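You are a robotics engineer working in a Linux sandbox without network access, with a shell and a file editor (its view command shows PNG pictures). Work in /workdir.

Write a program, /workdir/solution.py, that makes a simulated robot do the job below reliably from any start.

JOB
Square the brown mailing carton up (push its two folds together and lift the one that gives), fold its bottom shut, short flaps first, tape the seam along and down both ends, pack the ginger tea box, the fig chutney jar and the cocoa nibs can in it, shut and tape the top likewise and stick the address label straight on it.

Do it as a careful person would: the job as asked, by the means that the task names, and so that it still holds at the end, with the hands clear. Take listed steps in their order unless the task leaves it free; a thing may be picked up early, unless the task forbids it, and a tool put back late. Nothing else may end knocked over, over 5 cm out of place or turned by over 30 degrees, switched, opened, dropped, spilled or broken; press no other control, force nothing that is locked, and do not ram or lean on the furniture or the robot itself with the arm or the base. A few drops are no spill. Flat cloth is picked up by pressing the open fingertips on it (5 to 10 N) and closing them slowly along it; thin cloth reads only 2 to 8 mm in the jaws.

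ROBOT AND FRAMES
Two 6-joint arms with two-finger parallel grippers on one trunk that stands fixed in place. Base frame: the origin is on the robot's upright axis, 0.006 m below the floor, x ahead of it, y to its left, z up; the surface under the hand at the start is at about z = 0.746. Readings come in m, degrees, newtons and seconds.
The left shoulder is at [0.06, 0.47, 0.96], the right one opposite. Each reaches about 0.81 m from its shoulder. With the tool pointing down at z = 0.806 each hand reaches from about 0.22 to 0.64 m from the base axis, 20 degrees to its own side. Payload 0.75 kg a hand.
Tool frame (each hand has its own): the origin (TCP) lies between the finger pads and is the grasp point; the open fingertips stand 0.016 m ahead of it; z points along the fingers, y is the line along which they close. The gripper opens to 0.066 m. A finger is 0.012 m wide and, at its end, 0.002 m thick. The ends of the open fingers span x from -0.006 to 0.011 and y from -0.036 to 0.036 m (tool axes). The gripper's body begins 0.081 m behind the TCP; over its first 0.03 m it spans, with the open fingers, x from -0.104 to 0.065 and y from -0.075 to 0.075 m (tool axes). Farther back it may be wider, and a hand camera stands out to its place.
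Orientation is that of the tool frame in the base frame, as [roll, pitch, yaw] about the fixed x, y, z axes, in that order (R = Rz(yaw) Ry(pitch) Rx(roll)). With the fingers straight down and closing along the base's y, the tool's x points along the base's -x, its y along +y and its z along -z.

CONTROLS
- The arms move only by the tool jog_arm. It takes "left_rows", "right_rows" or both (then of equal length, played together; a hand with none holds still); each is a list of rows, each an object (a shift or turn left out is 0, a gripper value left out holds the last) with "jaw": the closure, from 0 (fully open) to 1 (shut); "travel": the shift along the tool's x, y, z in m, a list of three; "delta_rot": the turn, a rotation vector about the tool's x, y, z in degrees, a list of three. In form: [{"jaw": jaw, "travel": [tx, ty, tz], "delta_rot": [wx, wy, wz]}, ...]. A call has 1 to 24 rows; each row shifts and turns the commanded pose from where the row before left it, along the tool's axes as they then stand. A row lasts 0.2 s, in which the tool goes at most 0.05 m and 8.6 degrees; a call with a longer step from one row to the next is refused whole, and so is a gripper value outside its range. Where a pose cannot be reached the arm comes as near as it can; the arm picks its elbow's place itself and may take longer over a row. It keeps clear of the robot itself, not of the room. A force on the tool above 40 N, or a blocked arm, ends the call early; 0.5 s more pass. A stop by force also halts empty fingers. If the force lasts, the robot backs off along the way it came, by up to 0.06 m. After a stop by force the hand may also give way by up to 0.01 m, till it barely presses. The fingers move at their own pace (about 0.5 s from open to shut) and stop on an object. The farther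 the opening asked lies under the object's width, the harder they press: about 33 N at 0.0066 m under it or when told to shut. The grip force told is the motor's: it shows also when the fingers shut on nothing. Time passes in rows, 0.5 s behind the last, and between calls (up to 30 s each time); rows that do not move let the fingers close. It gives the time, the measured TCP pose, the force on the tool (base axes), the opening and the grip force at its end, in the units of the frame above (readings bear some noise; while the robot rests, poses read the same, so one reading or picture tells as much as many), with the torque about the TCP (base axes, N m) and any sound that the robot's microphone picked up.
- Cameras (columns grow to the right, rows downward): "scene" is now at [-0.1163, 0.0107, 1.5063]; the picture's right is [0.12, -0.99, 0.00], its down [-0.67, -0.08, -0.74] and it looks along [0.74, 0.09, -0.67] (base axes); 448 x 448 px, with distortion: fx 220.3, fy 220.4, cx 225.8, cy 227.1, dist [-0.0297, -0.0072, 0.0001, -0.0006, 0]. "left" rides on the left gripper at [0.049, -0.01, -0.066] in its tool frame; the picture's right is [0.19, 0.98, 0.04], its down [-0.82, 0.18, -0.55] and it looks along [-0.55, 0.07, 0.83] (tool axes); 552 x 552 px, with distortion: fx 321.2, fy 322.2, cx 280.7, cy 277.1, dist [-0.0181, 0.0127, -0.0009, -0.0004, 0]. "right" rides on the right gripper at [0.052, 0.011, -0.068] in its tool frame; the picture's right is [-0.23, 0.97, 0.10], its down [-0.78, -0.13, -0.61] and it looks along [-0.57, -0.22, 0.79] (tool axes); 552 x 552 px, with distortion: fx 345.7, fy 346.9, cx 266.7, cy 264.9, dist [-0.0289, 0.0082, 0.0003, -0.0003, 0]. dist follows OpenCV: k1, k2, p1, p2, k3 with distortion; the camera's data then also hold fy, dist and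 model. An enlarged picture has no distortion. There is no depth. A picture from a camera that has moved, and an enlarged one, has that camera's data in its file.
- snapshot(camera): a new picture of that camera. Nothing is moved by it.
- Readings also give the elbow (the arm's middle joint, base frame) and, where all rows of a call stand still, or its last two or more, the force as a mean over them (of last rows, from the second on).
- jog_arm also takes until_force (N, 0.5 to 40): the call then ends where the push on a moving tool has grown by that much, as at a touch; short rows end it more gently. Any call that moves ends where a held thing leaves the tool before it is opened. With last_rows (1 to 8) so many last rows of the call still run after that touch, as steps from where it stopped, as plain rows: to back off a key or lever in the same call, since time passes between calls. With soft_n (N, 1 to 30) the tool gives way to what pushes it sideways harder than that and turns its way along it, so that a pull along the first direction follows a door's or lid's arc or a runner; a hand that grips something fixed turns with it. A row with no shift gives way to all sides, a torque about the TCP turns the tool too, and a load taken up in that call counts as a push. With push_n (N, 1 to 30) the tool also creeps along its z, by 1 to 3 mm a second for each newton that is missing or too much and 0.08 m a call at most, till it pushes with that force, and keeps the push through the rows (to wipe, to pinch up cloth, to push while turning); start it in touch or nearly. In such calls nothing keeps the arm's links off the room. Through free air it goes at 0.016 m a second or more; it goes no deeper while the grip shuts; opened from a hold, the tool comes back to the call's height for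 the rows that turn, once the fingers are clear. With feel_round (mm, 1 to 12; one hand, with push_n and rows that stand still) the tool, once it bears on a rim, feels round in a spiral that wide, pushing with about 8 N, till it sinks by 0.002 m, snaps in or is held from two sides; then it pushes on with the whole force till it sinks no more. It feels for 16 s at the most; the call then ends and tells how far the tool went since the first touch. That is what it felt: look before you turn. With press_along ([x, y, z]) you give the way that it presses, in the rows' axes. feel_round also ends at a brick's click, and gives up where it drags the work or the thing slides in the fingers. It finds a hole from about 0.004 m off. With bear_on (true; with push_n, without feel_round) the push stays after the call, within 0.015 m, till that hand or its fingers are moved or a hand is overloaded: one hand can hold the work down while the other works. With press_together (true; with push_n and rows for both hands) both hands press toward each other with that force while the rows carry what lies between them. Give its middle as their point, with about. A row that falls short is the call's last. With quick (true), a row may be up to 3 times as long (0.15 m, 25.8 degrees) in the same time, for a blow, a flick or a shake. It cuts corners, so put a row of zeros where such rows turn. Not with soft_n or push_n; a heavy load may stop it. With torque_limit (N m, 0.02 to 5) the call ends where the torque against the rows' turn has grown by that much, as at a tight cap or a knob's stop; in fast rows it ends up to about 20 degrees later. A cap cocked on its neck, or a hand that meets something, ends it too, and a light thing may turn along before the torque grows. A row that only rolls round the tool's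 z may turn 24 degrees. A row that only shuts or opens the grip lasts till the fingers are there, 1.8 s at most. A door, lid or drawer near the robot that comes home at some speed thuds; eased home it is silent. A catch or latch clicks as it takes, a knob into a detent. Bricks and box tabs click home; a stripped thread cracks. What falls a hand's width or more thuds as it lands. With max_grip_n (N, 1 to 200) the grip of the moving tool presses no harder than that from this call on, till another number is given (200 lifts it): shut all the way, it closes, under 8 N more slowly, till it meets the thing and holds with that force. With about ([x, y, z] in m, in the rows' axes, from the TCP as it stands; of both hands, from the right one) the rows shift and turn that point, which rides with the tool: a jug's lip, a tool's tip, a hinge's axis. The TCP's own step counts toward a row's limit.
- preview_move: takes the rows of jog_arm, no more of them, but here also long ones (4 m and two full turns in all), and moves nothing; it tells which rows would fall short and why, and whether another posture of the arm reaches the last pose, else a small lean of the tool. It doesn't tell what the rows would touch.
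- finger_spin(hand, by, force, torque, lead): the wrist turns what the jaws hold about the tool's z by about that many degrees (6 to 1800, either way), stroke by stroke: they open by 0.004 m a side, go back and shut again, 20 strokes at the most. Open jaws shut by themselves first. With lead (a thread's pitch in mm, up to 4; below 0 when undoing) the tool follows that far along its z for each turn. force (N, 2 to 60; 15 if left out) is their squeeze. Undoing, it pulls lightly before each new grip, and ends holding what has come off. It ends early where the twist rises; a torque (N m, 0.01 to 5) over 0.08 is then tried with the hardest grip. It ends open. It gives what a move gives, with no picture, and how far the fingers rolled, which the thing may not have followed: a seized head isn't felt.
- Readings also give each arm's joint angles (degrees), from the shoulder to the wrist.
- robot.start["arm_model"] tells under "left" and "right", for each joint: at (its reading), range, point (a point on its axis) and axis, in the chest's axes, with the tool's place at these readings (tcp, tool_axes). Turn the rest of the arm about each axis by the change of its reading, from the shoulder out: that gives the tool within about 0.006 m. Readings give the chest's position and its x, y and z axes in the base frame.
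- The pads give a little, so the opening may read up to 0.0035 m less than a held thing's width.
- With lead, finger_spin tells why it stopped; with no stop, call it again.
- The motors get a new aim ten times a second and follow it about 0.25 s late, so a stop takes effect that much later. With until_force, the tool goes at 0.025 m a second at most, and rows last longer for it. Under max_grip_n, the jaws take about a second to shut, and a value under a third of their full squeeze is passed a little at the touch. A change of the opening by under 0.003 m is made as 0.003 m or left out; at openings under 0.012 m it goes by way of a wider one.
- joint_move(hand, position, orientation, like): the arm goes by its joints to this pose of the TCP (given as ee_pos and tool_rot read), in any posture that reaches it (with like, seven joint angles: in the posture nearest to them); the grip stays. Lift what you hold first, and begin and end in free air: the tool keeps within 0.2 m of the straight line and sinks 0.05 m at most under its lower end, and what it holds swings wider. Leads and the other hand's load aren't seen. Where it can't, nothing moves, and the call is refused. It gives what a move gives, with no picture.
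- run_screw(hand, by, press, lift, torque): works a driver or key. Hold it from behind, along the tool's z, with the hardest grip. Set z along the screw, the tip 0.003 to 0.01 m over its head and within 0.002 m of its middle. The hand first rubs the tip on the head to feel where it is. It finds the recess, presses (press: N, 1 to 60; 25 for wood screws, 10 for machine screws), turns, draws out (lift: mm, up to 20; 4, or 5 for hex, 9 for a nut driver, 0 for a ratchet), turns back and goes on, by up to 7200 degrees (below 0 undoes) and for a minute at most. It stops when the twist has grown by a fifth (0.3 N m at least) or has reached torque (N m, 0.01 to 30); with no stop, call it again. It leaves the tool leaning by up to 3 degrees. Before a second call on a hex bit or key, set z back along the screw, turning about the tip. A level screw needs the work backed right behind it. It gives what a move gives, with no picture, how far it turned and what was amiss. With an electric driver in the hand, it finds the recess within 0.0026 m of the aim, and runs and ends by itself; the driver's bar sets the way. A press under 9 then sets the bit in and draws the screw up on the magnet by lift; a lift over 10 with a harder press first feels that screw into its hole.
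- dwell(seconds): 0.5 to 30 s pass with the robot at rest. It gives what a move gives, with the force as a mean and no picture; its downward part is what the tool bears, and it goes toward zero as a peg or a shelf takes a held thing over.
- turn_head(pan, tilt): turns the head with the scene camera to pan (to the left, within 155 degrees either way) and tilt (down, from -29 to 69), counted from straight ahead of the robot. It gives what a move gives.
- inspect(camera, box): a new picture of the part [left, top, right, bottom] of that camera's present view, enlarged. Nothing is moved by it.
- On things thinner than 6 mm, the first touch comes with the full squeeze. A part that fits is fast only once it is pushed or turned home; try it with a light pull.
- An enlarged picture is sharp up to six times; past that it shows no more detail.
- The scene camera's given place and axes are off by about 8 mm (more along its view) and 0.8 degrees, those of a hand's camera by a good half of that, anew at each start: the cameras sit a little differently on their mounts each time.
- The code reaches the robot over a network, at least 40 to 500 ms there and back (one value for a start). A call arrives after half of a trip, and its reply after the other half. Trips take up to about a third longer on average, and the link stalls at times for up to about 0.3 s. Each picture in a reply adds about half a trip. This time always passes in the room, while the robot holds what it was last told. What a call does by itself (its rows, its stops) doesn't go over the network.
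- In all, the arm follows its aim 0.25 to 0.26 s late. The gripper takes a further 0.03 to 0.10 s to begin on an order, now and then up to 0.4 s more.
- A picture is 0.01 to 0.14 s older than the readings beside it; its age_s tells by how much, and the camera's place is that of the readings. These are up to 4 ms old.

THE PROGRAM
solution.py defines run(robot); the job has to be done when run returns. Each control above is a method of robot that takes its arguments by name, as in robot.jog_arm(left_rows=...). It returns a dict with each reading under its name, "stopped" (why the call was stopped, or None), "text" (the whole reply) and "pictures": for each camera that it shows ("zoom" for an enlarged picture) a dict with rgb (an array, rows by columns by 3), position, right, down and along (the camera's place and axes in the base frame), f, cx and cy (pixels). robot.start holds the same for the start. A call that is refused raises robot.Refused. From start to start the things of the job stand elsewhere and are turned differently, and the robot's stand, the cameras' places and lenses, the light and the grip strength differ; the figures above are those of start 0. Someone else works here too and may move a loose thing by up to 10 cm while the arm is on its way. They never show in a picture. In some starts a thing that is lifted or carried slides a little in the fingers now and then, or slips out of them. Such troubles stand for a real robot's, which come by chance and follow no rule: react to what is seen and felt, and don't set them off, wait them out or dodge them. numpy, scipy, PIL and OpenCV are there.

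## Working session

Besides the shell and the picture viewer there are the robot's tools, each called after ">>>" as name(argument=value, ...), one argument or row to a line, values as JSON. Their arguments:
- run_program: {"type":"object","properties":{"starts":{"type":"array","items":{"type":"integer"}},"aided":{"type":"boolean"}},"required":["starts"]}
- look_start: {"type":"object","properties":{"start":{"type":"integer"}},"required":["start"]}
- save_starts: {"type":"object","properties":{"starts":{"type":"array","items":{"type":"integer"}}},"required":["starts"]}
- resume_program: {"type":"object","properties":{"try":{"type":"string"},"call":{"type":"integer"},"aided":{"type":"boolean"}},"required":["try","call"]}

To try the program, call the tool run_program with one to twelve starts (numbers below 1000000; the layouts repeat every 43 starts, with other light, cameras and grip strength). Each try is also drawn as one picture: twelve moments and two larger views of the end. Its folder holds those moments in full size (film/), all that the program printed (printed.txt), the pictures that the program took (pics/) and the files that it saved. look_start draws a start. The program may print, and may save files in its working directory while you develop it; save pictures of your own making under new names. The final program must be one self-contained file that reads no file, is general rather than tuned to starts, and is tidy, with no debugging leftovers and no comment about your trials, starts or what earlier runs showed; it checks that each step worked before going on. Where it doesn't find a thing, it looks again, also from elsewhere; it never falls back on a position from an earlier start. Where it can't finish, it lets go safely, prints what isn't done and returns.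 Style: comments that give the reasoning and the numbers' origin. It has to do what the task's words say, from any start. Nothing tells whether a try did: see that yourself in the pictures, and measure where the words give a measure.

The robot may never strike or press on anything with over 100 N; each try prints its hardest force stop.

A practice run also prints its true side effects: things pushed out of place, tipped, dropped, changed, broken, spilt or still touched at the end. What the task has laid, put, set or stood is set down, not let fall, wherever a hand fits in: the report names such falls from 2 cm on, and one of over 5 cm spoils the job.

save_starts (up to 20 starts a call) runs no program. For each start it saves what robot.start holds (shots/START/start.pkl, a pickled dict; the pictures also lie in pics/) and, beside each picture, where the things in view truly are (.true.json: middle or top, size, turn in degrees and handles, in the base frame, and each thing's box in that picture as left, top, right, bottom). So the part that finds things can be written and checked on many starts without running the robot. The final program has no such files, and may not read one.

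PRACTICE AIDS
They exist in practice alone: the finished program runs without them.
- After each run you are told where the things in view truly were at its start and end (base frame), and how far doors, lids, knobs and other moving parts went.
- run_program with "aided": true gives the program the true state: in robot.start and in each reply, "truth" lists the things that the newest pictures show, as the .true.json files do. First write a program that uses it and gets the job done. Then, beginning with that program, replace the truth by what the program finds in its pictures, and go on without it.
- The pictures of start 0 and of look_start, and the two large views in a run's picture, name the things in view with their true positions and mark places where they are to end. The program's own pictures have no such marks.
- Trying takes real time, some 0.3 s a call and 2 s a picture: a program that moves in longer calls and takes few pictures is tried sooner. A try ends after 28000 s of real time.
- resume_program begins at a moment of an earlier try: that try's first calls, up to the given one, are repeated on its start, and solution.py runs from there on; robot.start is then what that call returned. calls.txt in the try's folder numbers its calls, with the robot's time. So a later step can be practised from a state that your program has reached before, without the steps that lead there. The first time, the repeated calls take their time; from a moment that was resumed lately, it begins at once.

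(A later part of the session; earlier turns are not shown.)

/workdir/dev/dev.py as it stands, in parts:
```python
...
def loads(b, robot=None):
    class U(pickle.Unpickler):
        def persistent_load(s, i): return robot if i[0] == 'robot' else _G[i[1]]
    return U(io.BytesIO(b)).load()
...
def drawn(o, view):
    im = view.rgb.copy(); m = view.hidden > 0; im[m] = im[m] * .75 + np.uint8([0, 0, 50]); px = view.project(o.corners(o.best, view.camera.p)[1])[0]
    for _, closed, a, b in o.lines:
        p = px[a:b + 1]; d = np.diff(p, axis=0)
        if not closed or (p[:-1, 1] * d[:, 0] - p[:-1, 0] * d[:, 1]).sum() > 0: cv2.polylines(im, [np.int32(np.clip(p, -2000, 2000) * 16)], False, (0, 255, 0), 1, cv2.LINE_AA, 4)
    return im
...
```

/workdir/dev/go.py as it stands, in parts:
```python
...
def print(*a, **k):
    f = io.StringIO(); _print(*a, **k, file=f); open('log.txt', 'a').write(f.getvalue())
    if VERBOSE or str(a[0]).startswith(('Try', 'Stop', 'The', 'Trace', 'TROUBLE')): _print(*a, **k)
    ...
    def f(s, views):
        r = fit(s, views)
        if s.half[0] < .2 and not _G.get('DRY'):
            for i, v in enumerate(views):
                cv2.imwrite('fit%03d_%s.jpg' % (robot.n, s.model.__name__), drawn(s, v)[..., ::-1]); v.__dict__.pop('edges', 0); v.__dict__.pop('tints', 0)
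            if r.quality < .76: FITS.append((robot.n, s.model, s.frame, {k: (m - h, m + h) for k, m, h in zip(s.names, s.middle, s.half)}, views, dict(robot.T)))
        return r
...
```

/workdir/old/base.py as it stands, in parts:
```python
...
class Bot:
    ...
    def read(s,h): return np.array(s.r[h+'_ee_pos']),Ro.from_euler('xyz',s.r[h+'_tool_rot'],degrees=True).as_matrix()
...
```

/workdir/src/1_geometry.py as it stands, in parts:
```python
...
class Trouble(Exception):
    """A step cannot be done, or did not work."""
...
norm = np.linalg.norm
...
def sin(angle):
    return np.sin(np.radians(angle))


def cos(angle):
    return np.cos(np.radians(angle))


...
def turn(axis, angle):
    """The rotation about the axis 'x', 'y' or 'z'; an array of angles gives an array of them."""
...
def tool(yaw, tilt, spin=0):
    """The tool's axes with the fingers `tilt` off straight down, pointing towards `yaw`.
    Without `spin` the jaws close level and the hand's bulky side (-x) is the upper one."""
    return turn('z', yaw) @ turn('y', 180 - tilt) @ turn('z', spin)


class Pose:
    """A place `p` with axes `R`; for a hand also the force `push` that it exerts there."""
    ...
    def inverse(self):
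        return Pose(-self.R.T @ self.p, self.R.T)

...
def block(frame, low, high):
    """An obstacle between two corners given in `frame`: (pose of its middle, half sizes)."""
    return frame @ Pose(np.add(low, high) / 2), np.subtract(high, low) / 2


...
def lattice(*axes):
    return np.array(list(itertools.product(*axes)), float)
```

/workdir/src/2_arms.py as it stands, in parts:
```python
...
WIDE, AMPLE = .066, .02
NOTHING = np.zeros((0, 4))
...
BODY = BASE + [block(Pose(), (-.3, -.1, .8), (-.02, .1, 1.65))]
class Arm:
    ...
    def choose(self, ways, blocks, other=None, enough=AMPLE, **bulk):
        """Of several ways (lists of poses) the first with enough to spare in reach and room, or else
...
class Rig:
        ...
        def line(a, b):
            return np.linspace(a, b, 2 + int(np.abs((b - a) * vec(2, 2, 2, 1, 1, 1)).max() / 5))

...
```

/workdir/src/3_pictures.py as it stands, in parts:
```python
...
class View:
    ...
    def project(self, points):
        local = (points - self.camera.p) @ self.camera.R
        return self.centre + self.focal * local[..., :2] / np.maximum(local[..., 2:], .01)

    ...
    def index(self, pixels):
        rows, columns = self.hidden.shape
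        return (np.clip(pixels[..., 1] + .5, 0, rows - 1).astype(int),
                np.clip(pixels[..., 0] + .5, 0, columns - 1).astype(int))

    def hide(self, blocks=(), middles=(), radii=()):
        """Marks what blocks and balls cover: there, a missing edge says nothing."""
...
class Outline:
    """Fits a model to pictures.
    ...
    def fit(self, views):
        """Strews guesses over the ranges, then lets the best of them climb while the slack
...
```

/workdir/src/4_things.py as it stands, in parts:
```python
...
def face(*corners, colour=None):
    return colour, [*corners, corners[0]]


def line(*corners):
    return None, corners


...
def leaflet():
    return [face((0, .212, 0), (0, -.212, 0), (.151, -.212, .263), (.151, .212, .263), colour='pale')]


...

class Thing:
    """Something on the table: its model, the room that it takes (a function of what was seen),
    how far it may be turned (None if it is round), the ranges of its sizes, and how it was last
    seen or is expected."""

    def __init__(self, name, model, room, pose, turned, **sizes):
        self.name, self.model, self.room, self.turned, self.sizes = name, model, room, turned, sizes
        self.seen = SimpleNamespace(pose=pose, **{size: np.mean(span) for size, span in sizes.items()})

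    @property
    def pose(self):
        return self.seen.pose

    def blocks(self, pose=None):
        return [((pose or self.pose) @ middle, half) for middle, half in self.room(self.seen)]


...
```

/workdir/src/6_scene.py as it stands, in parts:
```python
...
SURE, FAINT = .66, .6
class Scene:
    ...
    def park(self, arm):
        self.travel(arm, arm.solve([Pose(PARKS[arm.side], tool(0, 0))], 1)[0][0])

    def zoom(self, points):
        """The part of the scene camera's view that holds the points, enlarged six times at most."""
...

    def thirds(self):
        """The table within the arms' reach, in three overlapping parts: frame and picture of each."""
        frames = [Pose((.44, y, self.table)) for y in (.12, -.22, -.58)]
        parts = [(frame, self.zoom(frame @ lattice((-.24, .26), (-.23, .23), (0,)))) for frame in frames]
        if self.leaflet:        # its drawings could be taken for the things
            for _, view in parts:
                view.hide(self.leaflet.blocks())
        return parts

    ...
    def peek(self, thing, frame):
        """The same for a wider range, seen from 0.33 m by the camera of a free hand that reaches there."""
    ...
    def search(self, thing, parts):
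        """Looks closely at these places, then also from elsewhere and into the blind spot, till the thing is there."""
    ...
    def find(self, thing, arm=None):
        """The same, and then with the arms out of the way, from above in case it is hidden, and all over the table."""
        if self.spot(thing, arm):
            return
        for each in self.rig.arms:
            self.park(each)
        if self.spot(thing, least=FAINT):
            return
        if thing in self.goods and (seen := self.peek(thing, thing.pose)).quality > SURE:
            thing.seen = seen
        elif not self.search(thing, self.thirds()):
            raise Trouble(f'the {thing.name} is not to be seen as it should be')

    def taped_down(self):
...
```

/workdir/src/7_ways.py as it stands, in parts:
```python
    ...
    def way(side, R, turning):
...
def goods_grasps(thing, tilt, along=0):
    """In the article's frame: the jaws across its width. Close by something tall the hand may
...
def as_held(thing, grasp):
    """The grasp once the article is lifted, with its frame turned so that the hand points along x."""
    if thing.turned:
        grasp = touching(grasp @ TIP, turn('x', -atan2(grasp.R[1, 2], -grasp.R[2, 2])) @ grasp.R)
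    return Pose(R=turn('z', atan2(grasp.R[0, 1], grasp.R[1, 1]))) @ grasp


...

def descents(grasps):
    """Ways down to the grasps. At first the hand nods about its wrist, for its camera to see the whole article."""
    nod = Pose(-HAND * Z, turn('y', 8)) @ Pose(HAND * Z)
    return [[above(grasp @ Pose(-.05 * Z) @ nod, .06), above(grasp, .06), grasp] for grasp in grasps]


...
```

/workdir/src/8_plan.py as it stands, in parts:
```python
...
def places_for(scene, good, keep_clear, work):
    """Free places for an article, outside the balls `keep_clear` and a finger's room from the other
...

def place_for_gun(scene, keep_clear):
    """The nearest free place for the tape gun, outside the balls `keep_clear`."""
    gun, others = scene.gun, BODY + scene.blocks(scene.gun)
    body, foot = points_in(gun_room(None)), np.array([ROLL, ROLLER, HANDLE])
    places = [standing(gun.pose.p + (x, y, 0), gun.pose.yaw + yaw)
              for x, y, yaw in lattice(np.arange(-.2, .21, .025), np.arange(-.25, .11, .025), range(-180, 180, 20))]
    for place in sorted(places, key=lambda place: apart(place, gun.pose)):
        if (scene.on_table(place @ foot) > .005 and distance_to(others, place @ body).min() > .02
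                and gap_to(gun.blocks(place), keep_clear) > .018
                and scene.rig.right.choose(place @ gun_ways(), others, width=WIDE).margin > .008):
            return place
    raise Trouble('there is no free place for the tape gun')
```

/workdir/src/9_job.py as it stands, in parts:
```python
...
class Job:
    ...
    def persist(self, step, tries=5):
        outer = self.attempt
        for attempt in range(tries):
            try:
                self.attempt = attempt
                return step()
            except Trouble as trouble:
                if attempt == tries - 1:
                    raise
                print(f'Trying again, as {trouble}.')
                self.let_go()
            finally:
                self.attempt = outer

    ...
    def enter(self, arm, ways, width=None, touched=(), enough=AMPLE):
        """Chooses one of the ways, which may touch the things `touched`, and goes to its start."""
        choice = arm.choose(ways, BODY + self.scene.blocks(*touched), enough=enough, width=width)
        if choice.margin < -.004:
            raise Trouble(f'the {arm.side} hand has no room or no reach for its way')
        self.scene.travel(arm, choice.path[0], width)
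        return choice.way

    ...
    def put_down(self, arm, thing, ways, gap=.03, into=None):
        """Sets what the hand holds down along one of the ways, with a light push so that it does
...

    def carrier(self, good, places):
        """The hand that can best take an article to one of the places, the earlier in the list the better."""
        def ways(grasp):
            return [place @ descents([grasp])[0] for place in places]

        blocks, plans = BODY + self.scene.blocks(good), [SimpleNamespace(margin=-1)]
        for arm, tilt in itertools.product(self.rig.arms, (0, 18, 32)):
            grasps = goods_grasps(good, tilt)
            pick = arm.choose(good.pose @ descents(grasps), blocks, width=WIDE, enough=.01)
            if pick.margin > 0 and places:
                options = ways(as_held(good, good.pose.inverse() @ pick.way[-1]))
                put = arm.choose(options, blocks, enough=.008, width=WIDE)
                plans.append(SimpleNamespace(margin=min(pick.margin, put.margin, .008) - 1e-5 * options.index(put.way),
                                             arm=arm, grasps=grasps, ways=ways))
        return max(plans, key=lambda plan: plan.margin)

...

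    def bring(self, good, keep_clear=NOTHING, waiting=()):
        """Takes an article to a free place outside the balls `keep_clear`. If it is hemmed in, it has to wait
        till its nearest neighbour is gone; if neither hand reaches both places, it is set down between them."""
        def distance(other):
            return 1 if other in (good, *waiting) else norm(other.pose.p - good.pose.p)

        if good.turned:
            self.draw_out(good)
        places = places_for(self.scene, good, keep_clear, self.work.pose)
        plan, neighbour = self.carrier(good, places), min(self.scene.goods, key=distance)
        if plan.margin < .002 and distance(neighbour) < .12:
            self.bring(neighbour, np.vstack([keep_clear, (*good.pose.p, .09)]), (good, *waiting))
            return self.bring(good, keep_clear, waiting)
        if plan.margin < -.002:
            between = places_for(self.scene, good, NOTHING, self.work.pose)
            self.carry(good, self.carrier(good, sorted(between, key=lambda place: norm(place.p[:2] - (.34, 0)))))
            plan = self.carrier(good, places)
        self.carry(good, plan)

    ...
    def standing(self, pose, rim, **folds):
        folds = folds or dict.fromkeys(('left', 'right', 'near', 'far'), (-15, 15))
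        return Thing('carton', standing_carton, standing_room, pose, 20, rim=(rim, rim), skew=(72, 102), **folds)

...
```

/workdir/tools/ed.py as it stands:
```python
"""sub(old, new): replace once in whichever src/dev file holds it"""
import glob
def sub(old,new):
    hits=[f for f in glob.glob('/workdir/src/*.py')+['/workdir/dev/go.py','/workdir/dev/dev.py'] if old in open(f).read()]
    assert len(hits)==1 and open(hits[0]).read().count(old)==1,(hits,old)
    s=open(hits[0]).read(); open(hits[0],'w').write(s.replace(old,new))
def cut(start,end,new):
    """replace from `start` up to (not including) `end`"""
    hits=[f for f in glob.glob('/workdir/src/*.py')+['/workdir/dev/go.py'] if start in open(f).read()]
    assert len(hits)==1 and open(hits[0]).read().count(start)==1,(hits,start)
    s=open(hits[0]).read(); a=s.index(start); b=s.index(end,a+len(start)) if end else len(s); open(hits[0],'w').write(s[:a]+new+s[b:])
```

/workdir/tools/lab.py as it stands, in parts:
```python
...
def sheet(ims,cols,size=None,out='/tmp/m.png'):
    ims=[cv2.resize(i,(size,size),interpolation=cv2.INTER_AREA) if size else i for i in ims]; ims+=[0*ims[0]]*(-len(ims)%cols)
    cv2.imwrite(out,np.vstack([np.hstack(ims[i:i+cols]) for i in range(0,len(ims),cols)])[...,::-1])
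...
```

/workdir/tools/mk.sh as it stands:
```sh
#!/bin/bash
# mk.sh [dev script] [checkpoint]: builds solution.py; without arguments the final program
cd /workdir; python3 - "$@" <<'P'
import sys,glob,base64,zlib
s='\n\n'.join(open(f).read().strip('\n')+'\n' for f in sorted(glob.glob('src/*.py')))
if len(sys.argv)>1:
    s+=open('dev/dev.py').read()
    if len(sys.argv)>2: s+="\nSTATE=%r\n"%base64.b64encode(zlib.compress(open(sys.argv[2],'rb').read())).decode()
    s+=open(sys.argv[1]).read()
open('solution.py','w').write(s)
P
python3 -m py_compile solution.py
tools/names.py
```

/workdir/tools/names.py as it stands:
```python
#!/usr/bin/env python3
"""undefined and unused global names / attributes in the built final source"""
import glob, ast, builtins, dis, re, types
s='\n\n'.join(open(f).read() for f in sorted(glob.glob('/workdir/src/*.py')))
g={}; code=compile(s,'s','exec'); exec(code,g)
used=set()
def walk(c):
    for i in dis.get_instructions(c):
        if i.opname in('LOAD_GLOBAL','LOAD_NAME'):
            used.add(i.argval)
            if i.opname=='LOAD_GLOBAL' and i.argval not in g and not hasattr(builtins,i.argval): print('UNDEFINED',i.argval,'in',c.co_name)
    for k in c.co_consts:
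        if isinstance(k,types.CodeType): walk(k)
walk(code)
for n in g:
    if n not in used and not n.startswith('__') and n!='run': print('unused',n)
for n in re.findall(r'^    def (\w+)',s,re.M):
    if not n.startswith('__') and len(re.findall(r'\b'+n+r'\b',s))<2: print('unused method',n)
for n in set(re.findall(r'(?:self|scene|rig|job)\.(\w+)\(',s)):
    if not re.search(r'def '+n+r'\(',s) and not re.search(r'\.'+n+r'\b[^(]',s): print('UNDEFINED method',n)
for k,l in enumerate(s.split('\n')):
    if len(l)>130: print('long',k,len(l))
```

```bash
cd /workdir; grep "gauge\|rolled\|TXT" runs/113_start222/log.txt | head -16 | cut -c1-190; echo; grep -h "gauge" runs/11[134]_*/log.txt | sed 's/.*true h\[//; s/\].*//' | awk '{print $3}' | sort -n | uniq -c | tr '\n' ';'; for r in 108_start133 108_start134 110_start174; do ls runs/$r | grep ck | tr '\n' ' '; grep "look \(jar\|can\)" runs/$r/log.txt | tail -1 | cut -c1-150; done; grep -A12 "def gun_truth" dev/dev.py
```

```text
   TXT 128 left hand out of reach, approached as far as the arm can: row 8 (row 8: the arm can't take that pose from this posture; short by 0.008 m and 5.0 degrees)
  172 gauge: roller moved [ 11   0 -10] lean 38 | grip 27.3 true h[ 5  2 -3] slope 113 side 0 roller [185 -26 172] wall [-111    0]
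   TXT 180 heard: rip
  181 rolled [101   0 146] harder 1 h[ 8 -2 -2] slope 81 side 3 roller [125  10 143] wall [-111   -1] w23.2
   TXT 182 heard: snap, rip, rip
   TXT 183 heard: rip
  184 rolled [ 51  -1 200] harder 1 h[ 9  2 -1] slope 84 side 6 roller [ 54  15 192] wall [-111   -1] w21.6
   TXT 185 heard: rip
  186 rolled [ 16   0 200] harder 1 h[ 9  1 -2] slope 82 side 5 roller [ 19  15 192] wall [-111   -1] w21.6
   TXT 191 heard: rip, rip
  192 rolled [-21   2 199] harder 1 h[ 9  1 -2] slope 76 side 5 roller [-14  15 192] wall [-111   -1] w21.6
   TXT 193 heard: rip
  194 rolled [-55   1 196] harder 1 h[ 9 -1 -1] slope 68 side 5 roller [-37  14 195] wall [-111   -1] w22.5
   TXT 195 heard: rip, rip
  196 rolled [-94  -2 190] harder 1 h[ 9 -3 -2] slope 61 side 5 roller [-68  13 196] wall [-111   -1] w23.5
   TXT 197 heard: rip

      3 -12;      6 -11;      2 -10;      5 -9;      5 -8;     11 -7;      8 -6;      8 -5;     11 -4;     14 -3;     12 -2;     14 -1;      8 0;      4 1;      5 2;      4 3;      6 4;      6 5;      4 6;      6 7;      1 8;      2 9;ck01_68.pkl   215 look jar(hand) q0.16 (0.369 -0.226 -90) moved [ -7 -20] width=0.051 height=0.0643 err [-153 -344] -0 [0.052, 0.052, 0.066]
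ck01_68.pkl ck02_149.pkl ck03_158.pkl ck04_181.pkl ck05_241.pkl ck06_252.pkl ck07_261.pkl ck08_281.pkl   419 look can(hand) q0.21 (0.563 -0.384 24) moved [ -8 -23] width=0.062 height=0.084 err [  28 -121] 0 [0.052, 0.052, 0.074]
ck01_159.pkl   230 look can(hand) q0.92 (0.392 0.036 -90) moved [ 1 -1] width=0.06 height=0.0673 err [-4 13] 0 [0.058, 0.058, 0.069]
def gun_truth(job):
    T = job.rig.robot.T; F = job.scene.carton.pose; G = job.right.pose @ job.grasp.inverse(); t = T['red tape gun']
    c = G.inverse() @ vec(*t['centre']); h = G.inverse() @ vec(*t['handles'][0]) - vec(-.094, -.018, 0); r = c + (c - h) * 1.5 * vec(0, 1, 1)
    d = F.R.T @ G.R @ (vec(.094, 0, 0) + c - h)
    return 'h%s slope %.0f side %.0f roller %s wall %s' % (mm(h), atan2(-d[2], d[0]), atan2(d[1], .094), mm(F.inverse() @ (G @ (ROLLER + r))), mm(F.inverse() @ vec(*T['left wall']['centre']))[:2])
def watch(job, rows=8):
    """splits the moves and tells how the carton truly lies after each part"""
    call = Rig.call; F = job.scene.carton.pose; R = job.rig.robot
    def c(s, control, **k):
        if control != 'jog_arm': return call(s, control, **k)
        keys = [n for n in k if n.endswith('_rows')]
        for i in range(0, len(k[keys[0]]), rows):
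            r = call(s, control, **{**k, **{n: k[n][i:i + rows] for n in keys}})
```

```bash
cd /workdir; grep -n "gauge\|TXT\|look tape_gun\|grip\|rolled" runs/113_start222/log.txt | sed -n '20,52p' | cut -c1-170; python - <<'E'
import glob,os,cv2,numpy as np
ims=[]
for r,m in (('108_start133','jar'),('108_start134','can')):
    ims.append(cv2.resize(cv2.imread(sorted(glob.glob(f'/workdir/runs/{r}/film/*'))[-1])[120:320,100:380],(700,500)))
cv2.imwrite('/tmp/m.png',np.hstack(ims))
E
```

```text
79:   TXT 195 heard: rip, rip
80:  196 rolled [-94  -2 190] harder 1 h[ 9 -3 -2] slope 61 side 5 roller [-68  13 196] wall [-111   -1] w23.5
81:   TXT 197 heard: rip
82:  198 rolled [-130   -2  187] harder 1 h[ 8 -2 -2] slope 57 side 5 roller [-104   13  195] wall [-111   -1] w23.5
99:   TXT 217 heard: snap, rip
102:  224 rolled [-114    9  142] harder None h[12  6 -2] slope 74 side 1 roller [-144   11  111] wall [-110   -1] w24.8
103:   TXT 225 heard: snap
104:  230 gauge: roller moved [15  0 -9] lean 38 | grip 24.9 true h[ 8  2 -3] slope 112 side -1 roller [188 -38 175] wall [-111   -2]
105:   TXT 231 heard: thud
106:   TXT 231 stopped in row 10 (right hand): the held thing left the tool; the commanded pose is now the measured one
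108:  239 look tape_gun q0.04 (0.242 -0.618 0) moved [ 2 19]  err [-256   60] 86 
109:  240 look tape_gun q0.28 (0.304 -0.562 26) moved [64 75]  err [-194  116] -68 
110:  241 look tape_gun q0.27 (0.310 -0.537 33) moved [ 6 25]  err [-188  141] -61 
111:  244 look tape_gun q0.04 (0.237 -0.617 -2) moved [-3 20]  err [-261   61] 84 
112:  245 look tape_gun q0.26 (0.304 -0.564 26) moved [64 73]  err [-194  114] -68 
113:  246 look tape_gun q0.29 (0.312 -0.538 34) moved [ 8 26]  err [-186  140] -60 
114:  250 look tape_gun q0.39 (0.388 -0.614 79) moved [10 -7]  err [-110   64] -15 
115:  251 look tape_gun q0.28 (0.671 -0.086 -93) moved [ 15 -22]  err [173 592] -7 
116:  252 look tape_gun q0.29 (0.625 -0.060 -94) moved [-15  -1]  err [127 618] -8 
117:  254 look tape_gun(hand) q0.43 (0.458 -0.677 45) moved [ 81 -70]  err [-40   1] -49 
118:  257 look tape_gun(hand) q0.43 (0.607 -0.160 137) moved [-48 -97]  err [109 518] 43 
119:  260 look tape_gun(hand) q0.44 (0.608 -0.161 137) moved [ -31 -101]  err [110 517] 43 
121:  268 look tape_gun q0.02 (0.240 -0.621 -2) moved [ 0 16]  err [-258   57] 84 
122:  269 look tape_gun q0.23 (0.304 -0.560 25) moved [63 77]  err [-194  118] -69 
123:  270 look tape_gun q0.28 (0.313 -0.535 32) moved [ 9 26]  err [-185  143] -62 
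124:  273 look tape_gun q0.04 (0.237 -0.617 -2) moved [-3 20]  err [-261   61] 84 
125:  274 look tape_gun q0.25 (0.308 -0.580 30) moved [68 57]  err [-190   98] -64 
126:  275 look tape_gun q0.24 (0.290 -0.572 28) moved [-18   8]  err [-208  106] -66 
127:  279 look tape_gun q0.27 (0.671 -0.086 -93) moved [ 16 -23]  err [173 592] -7 
128:  280 look tape_gun q0.40 (0.357 -0.609 67) moved [-2 -8]  err [-141   69] -27 
129:  281 look tape_gun q0.33 (0.575 -0.098 85) moved [-4  2]  err [ 77 580] -9 
130:  283 look tape_gun(hand) q0.43 (0.615 -0.165 134) moved [ -40 -102]  err [117 513] 40 
131:  286 look tape_gun(hand) q0.45 (0.450 -0.675 49) moved [ 91 -74]  err [-48   3] -45 
```

View /tmp/m.png

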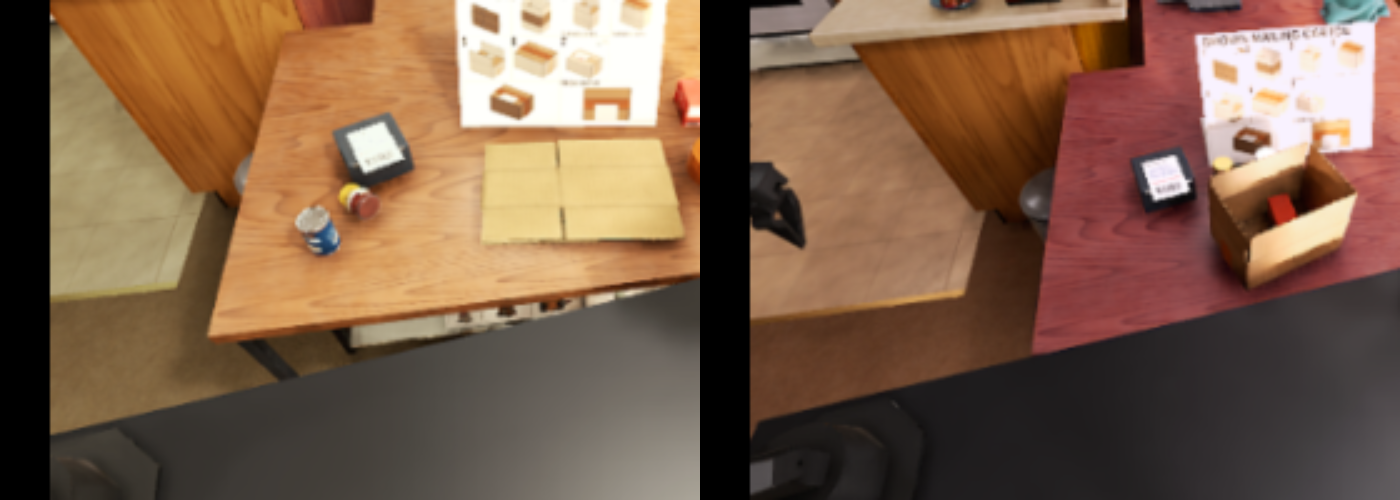

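```bash
cd /workdir; cat > /tmp/e.py <<'E'
exec(open('/workdir/tools/ed.py').read())
sub('''class Thing:
''','''def lying_barrel(x0, x1, radius, axis, aspect, colour=None):
    """Both ends of a cylinder along x, and the half of it that is seen from `aspect` degrees beside the upright."""
    def ring(x, angles):
        return [(x, radius * sin(aspect + angle), axis + radius * cos(aspect + angle)) for angle in angles]

    whole, half = range(0, 360, 20), range(-90, 91, 20)
    return [face(*ring(x0, whole)), face(*ring(x1, whole[::-1])), face(*ring(x1, half), *ring(x0, half[::-1]), colour=colour)]


def toppled_can(width, height, aspect):
    return lying_barrel(-height / 2, height / 2, width / 2, width / 2, aspect)


def toppled_jar(width, height, aspect):
    return (lying_barrel(-height / 2, -height / 3, .42 * width, width / 2, aspect, 'yellow')[::2]
            + lying_barrel(-.15 * height, height / 2 - .002, width / 2, width / 2, aspect)[1:])


class Thing:
''')
sub('''        self.seen = SimpleNamespace(pose=pose, **{size''','''        self.upright = None     # of a toppled one, what it is when it stands
        self.seen = SimpleNamespace(pose=pose, **{size''')
s=open('src/4_things.py').read()+'''

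def toppled_room(seen):
    return [block(Pose(), (-seen.height / 2, -seen.width / 2, 0), (seen.height / 2, seen.width / 2, seen.width))]


def toppled(good):
    """The jar or the can on its side, with x from its top to its foot."""
    thing = Thing(good.name, toppled_jar if good.model is jar else toppled_can, toppled_room, good.pose, 180,
                  aspect=(-45, 45), **good.sizes)
    thing.upright = good
    return thing
'''
open('src/4_things.py','w').write(s)
E
python /tmp/e.py; tools/mk.sh dev/go.py; cat > /tmp/tj.py <<'E'
exec(open('/workdir/tools/lab.py').read())
F=loads(open('runs/108_start133/fits.pkl','rb').read(),None); ims=[]
good=Thing('fig chutney jar', jar, goods_room, Pose(), None, width=(.05, .054), height=(.064, .068))
for n,model,frame,ranges,views,T in F:
    if model.__name__=='jar' and n>88 and len(ims)<6:
        c=T['fig chutney jar']['centre']; v=views[0]; px=v.project(np.array(c))
        if px.min()<30 or px.max()>len(v.rgb)-30: continue
        t=toppled(good); o=Outline(t.model,Pose((c[0]+.03,c[1]-.03,frame.p[2])),x=.13,y=.13,yaw=180,**t.sizes); t0=time.time(); f=o.fit(views)
        print(n,c,f.pose.p.round(3),round(f.pose.yaw),round(f.aspect),round(f.quality,2),round(time.time()-t0,1)); ims.append(drawn(o,v))
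sheet(ims,3,400)
E
python /tmp/tj.py
```

```text
unused toppled
98 [0.522, 0.118, 0.769] [0.528 0.119 0.744] -145 -23 0.69 1.4
99 [0.522, 0.118, 0.769] [ 0.633 -0.021  0.744] 94 -45 0.96 1.3
100 [0.522, 0.118, 0.769] [0.527 0.121 0.744] -141 -33 0.77 1.4
103 [0.522, 0.118, 0.769] [ 0.632 -0.024  0.744] -87 45 0.94 1.4
104 [0.522, 0.118, 0.769] [ 0.628 -0.021  0.744] 94 -45 0.98 1.4
105 [0.522, 0.118, 0.769] [0.526 0.118 0.744] -146 -10 0.78 1.3
```

View /tmp/m.png

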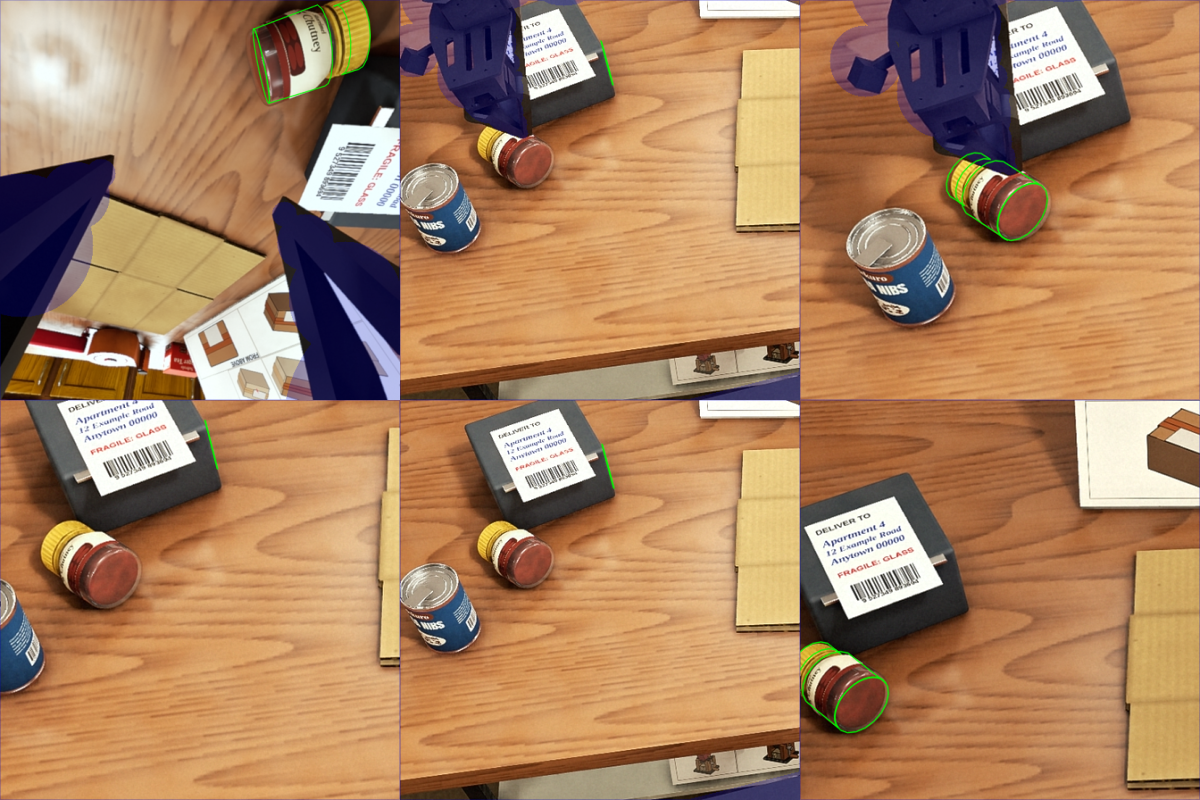

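```bash
cd /workdir; cat > /tmp/e.py <<'E'
exec(open('/workdir/tools/ed.py').read())
sub('''def line(*corners):
    return None, corners''','''def line(*corners, colour=None):
    return colour, corners''')
sub('''    return [face(*ring(x0, whole)), face(*ring(x1, whole[::-1])), face(*ring(x1, half), *ring(x0, half[::-1]), colour=colour)]
''','''    return [face(*ring(x0, whole)), face(*ring(x1, whole[::-1])),
            line(*ring(x1, half), *ring(x0, half[::-1]), *ring(x1, half[:1]), colour=colour)]
''')
sub("lying_barrel(-height / 2, -height / 3,","lying_barrel(-height / 2, -.3 * height,")
sub('''        if thing in self.goods and (seen := self.peek(thing, thing.pose)).quality > SURE:
            thing.seen = seen
        elif not self.search(thing, self.thirds()):
            raise Trouble(f'the {thing.name} is not to be seen as it should be')
''','''        if thing in (self.gun, *self.goods) and (seen := self.peek(thing, thing.pose)).quality > SURE:
            thing.seen = seen
        elif not self.search(thing, self.thirds()):
            # A jar or can that has slipped out of the fingers may have toppled, or the other way round.
            other = toppled(thing) if thing.turned is None else thing.upright
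            if other and self.search(other, self.thirds(self.blocks(thing))):
                self.replace(thing, other)
            raise Trouble(f'the {thing.name} is not to be seen as it should be')

    def replace(self, good, other):
        self.goods[self.goods.index(good)] = other
''')
sub('''    def thirds(self):
        """The table within the arms' reach, in three overlapping parts: frame and picture of each."""
        frames = [Pose((.44, y, self.table)) for y in (.12, -.22, -.58)]
        parts = [(frame, self.zoom(frame @ lattice((-.24, .26), (-.23, .23), (0,)))) for frame in frames]
        if self.leaflet:        # its drawings could be taken for the things
            for _, view in parts:
                view.hide(self.leaflet.blocks())
''','''    def thirds(self, ignored=()):
        """The table within the arms' reach, in three overlapping parts: frame and picture of each,
        without the blocks `ignored` and the leaflet, whose drawings could be taken for the things."""
        frames = [Pose((.44, y, self.table)) for y in (.12, -.22, -.58)]
        parts = [(frame, self.zoom(frame @ lattice((-.24, .26), (-.23, .23), (0,)))) for frame in frames]
        for _, view in parts:
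            view.hide([*self.leaflet.blocks(), *ignored])
''')
sub('''def descents(grasps):''','''def toppled_grasps(thing, tilt, yaws=(0, 180)):
    return [Pose(Z * thing.seen.width / 2, tool(yaw, tilt)) for yaw in yaws]


def descents(grasps):''')
cut('''    def carrier(self''','''    def bring(self''','''    def carrier(self, good, places, kinds=None):
        """The hand, and which of the `kinds` of grasps, that can best take an article to one of the
        places, the earlier in the list the better."""
        def ways(grasp):
            return descents([place @ grasp for place in places])

        blocks, plans = BODY + self.scene.blocks(good), [SimpleNamespace(margin=-1)]
        for arm, grasps in itertools.product(self.rig.arms, kinds or [goods_grasps(good, tilt) for tilt in (0, 18, 32)]):
            pick = arm.choose(good.pose @ descents(grasps), blocks, width=WIDE, enough=.01)
            if pick.margin > -.003 * self.attempt and places:
                options = ways(as_held(good, good.pose.inverse() @ pick.way[-1]))
                put = arm.choose(options, blocks, enough=.008, width=WIDE)
                plans.append(SimpleNamespace(margin=min(pick.margin, put.margin, .008) - 1e-5 * options.index(put.way),
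                                             arm=arm, grasps=grasps, ways=ways))
        return max(plans, key=lambda plan: plan.margin)

    def carry(self, good, plan):
        if plan.margin < -.015:
            raise Trouble(f'no hand can move the {good.name}')
        scene = self.scene
        scene.park(self.rig.other(plan.arm))
        grasp = self.pick(plan.arm, good, plan.grasps)
        place = self.put_down(plan.arm, good, plan.ways(grasp)) @ grasp.inverse()
        if place.R[2, 2] < .5:      # it has been stood up
            scene.replace(good, good.upright)
            good, place = good.upright, Pose((*place.p[:2], scene.table))
        good.seen.pose = place
        scene.find(good, plan.arm)

    def stand_again(self, good):
        """Takes a toppled jar or can leaning one way, and stands it up by leaning the other way.
        If it lies the wrong way round for that, it is first laid crosswise between the arms."""
        def uprighting():
            return self.carrier(good, [place @ Pose(Z * good.seen.height / 2, turn('y', 90)) for place in places],
                                [toppled_grasps(good, tilt, [0]) for tilt in (-40, -33, 45)])

        places = places_for(self.scene, good, NOTHING, self.work.pose)
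        if uprighting().margin < 0:
            self.carry(good, self.carrier(good, [standing(place.p, yaw) for place in midway(places) for yaw in (90, -90)],
                                          [toppled_grasps(good, tilt) for tilt in (0, 20, -20)]))
        self.carry(good, uprighting())

''')
sub('''            between = places_for(self.scene, good, NOTHING, self.work.pose)
            self.carry(good, self.carrier(good, sorted(between, key=lambda place: norm(place.p[:2] - (.34, 0)))))
''','''            self.carry(good, self.carrier(good, midway(places_for(self.scene, good, NOTHING, self.work.pose))))
''')
sub('''def place_for_gun(''','''def midway(places):
    """Those first that both hands reach best."""
    return sorted(places, key=lambda place: norm(place.p[:2] - (.34, 0)))


def place_for_gun(''')
sub('''                self.attempt = attempt
                return step()
''','''                self.attempt = attempt
                for good in self.scene.goods:
                    if good.upright:
                        self.stand_again(good)
                return step()
''')
sub('''        if choice.margin < -.004:
            raise Trouble(f'the {arm.side} hand has no room''','''        if choice.margin < -.004 - .002 * self.attempt:     # the balls round the arm are generous
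            raise Trouble(f'the {arm.side} hand has no room''')
sub("        self.upright = None     # of a toppled one, what it is when it stands\n","")
sub('''    seen or is expected."""

''','''    seen or is expected."""

    upright = None      # of a toppled jar or can: the Thing that it is when it stands

''')
E
python /tmp/e.py; tools/mk.sh dev/go.py; python /tmp/tj.py; sed -n 82,92p runs/108_start133/calls.txt; grep -B12 -m1 TROUBLE runs/108_start133/log.txt | cut -c1-140; grep -A14 "def loads" dev/dev.py
```

```text
98 [0.522, 0.118, 0.769] [0.529 0.119 0.744] -144 -14 0.72 1.4
99 [0.522, 0.118, 0.769] [0.526 0.118 0.744] -143 -30 0.75 1.4
100 [0.522, 0.118, 0.769] [0.527 0.12  0.744] -141 -33 0.77 1.5
103 [0.522, 0.118, 0.769] [0.526 0.118 0.744] -145 -20 0.84 1.4
104 [0.522, 0.118, 0.769] [0.526 0.118 0.744] -144 -12 0.81 1.4
105 [0.522, 0.118, 0.769] [0.528 0.12  0.744] -144 -12 0.79 1.3
82 208.8 s inspect
83 212.9 s jog_arm
84 217.2 s jog_arm
85 217.4 s inspect
86 220.5 s jog_arm
87 222.6 s jog_arm
88 225.8 s jog_arm
89 228.1 s jog_arm
90 230.2 s jog_arm
91 231.1 s joint_move
92 235.4 s jog_arm
  67 look jar q0.80 (0.467 0.041 -90) moved [0 0] width=0.0528 height=0.0655 err [ 2 -1] 0 [0.052, 0.052, 0.066]
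== 1 square the carton up n=68 t=143
  69 look flat_carton q0.89 (0.483 -0.216 -104) moved [0 0] 
        true tilt 0 yaw -104.0 mid [ 0.463 -0.289  0.75 ] rbf=-0
  spot (0.395 -0.200 -72) 0.004 ['gin', 'fig'] 3s
  spot (0.393 -0.126 -104) 0.013 ['gin', 'fig'] 2s
  73 look tea_box(hand) q0.94 (0.376 0.075 -54) moved [-1 -1] length=0.0883 width=0.0448 height=0.0602 err [2 0] -0 [0.09, 0.045, 0.061]
  74 grip right off [-1  0 -2] width 45.1
  82 look tea_box(hand) q0.99 (0.617 -0.600 -13) moved [-3  0] length=0.0879 width=0.0445 height=0.0607 err [2 0] 0 [0.09, 0.045, 0.061]
  85 look jar(hand) q0.91 (0.467 0.042 -90) moved [0 1] width=0.0524 height=0.0663 err [2 0] 0 [0.052, 0.052, 0.066]
  86 grip left off [-1  1 -1] width 43.5
   TXT 88 stopped in row 9 (left hand): the held thing left the tool; the commanded pose is now the measured one
TROUBLE n=88 square_up make_room clear bring pick trace _logged_play play: a move was stopped: stopped in row 9 (left hand): the held thing 
def loads(b, robot=None):
    class U(pickle.Unpickler):
        def persistent_load(s, i): return robot if i[0] == 'robot' else _G[i[1]]
    return U(io.BytesIO(b)).load()
class Spy:
    """counts calls, keeps the truth"""
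    def __init__(s, robot, n=0):
        s._r, s.n, s.start, s.Refused, s.T, s.t, s.last = robot, n, robot.start, robot.Refused, {}, 0, robot.start
        s.see(robot.start)
    def see(s, r):
        s.t = r.get('t', s.t)
        if 'left_ee_pos' in r: s.last = r
        for t in r.get('truth') or []: s.T[t['name'].replace('brown mailing ', '').replace('carton ', '')] = dict(t, n=s.n)
        for l in r['text'].split('\n'):
            if 'reach' in l or l and not l.startswith(('left', 'right', 'chest', 'head', 't:', 'taken', 'stops so')) and 'times; it has' not in l: print('   TXT', s.n, l[:160])
```

```bash
cd /workdir && ls && ls src tools dev && wc -l src/* && tools/mk.sh dev/go.py
```

```text
__pycache__
dev
old
pics
runs
shots
solution.py
src
start0
study
tools
dev:
collect.py
dev.py
go.py
nose.py
rim.py
sq.py
sv.py
tapetest.py

src:
1_geometry.py
2_arms.py
3_pictures.py
4_things.py
5_calibration.py
6_scene.py
7_ways.py
8_plan.py
9_job.py

tools:
dry.py
dryall.sh
ed.py
ends.py
jr.py
lab.py
last.sh
lb.py
left.py
lg.py
lgf.py
mk.sh
mkck.py
mont.py
names.py
plans.py
rips.py
seam.py
tl.sh
x.sh
   144 src/1_geometry.py
   351 src/2_arms.py
   168 src/3_pictures.py
   227 src/4_things.py
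   117 src/5_calibration.py
   228 src/6_scene.py
   298 src/7_ways.py
   186 src/8_plan.py
   629 src/9_job.py
  2348 total
```

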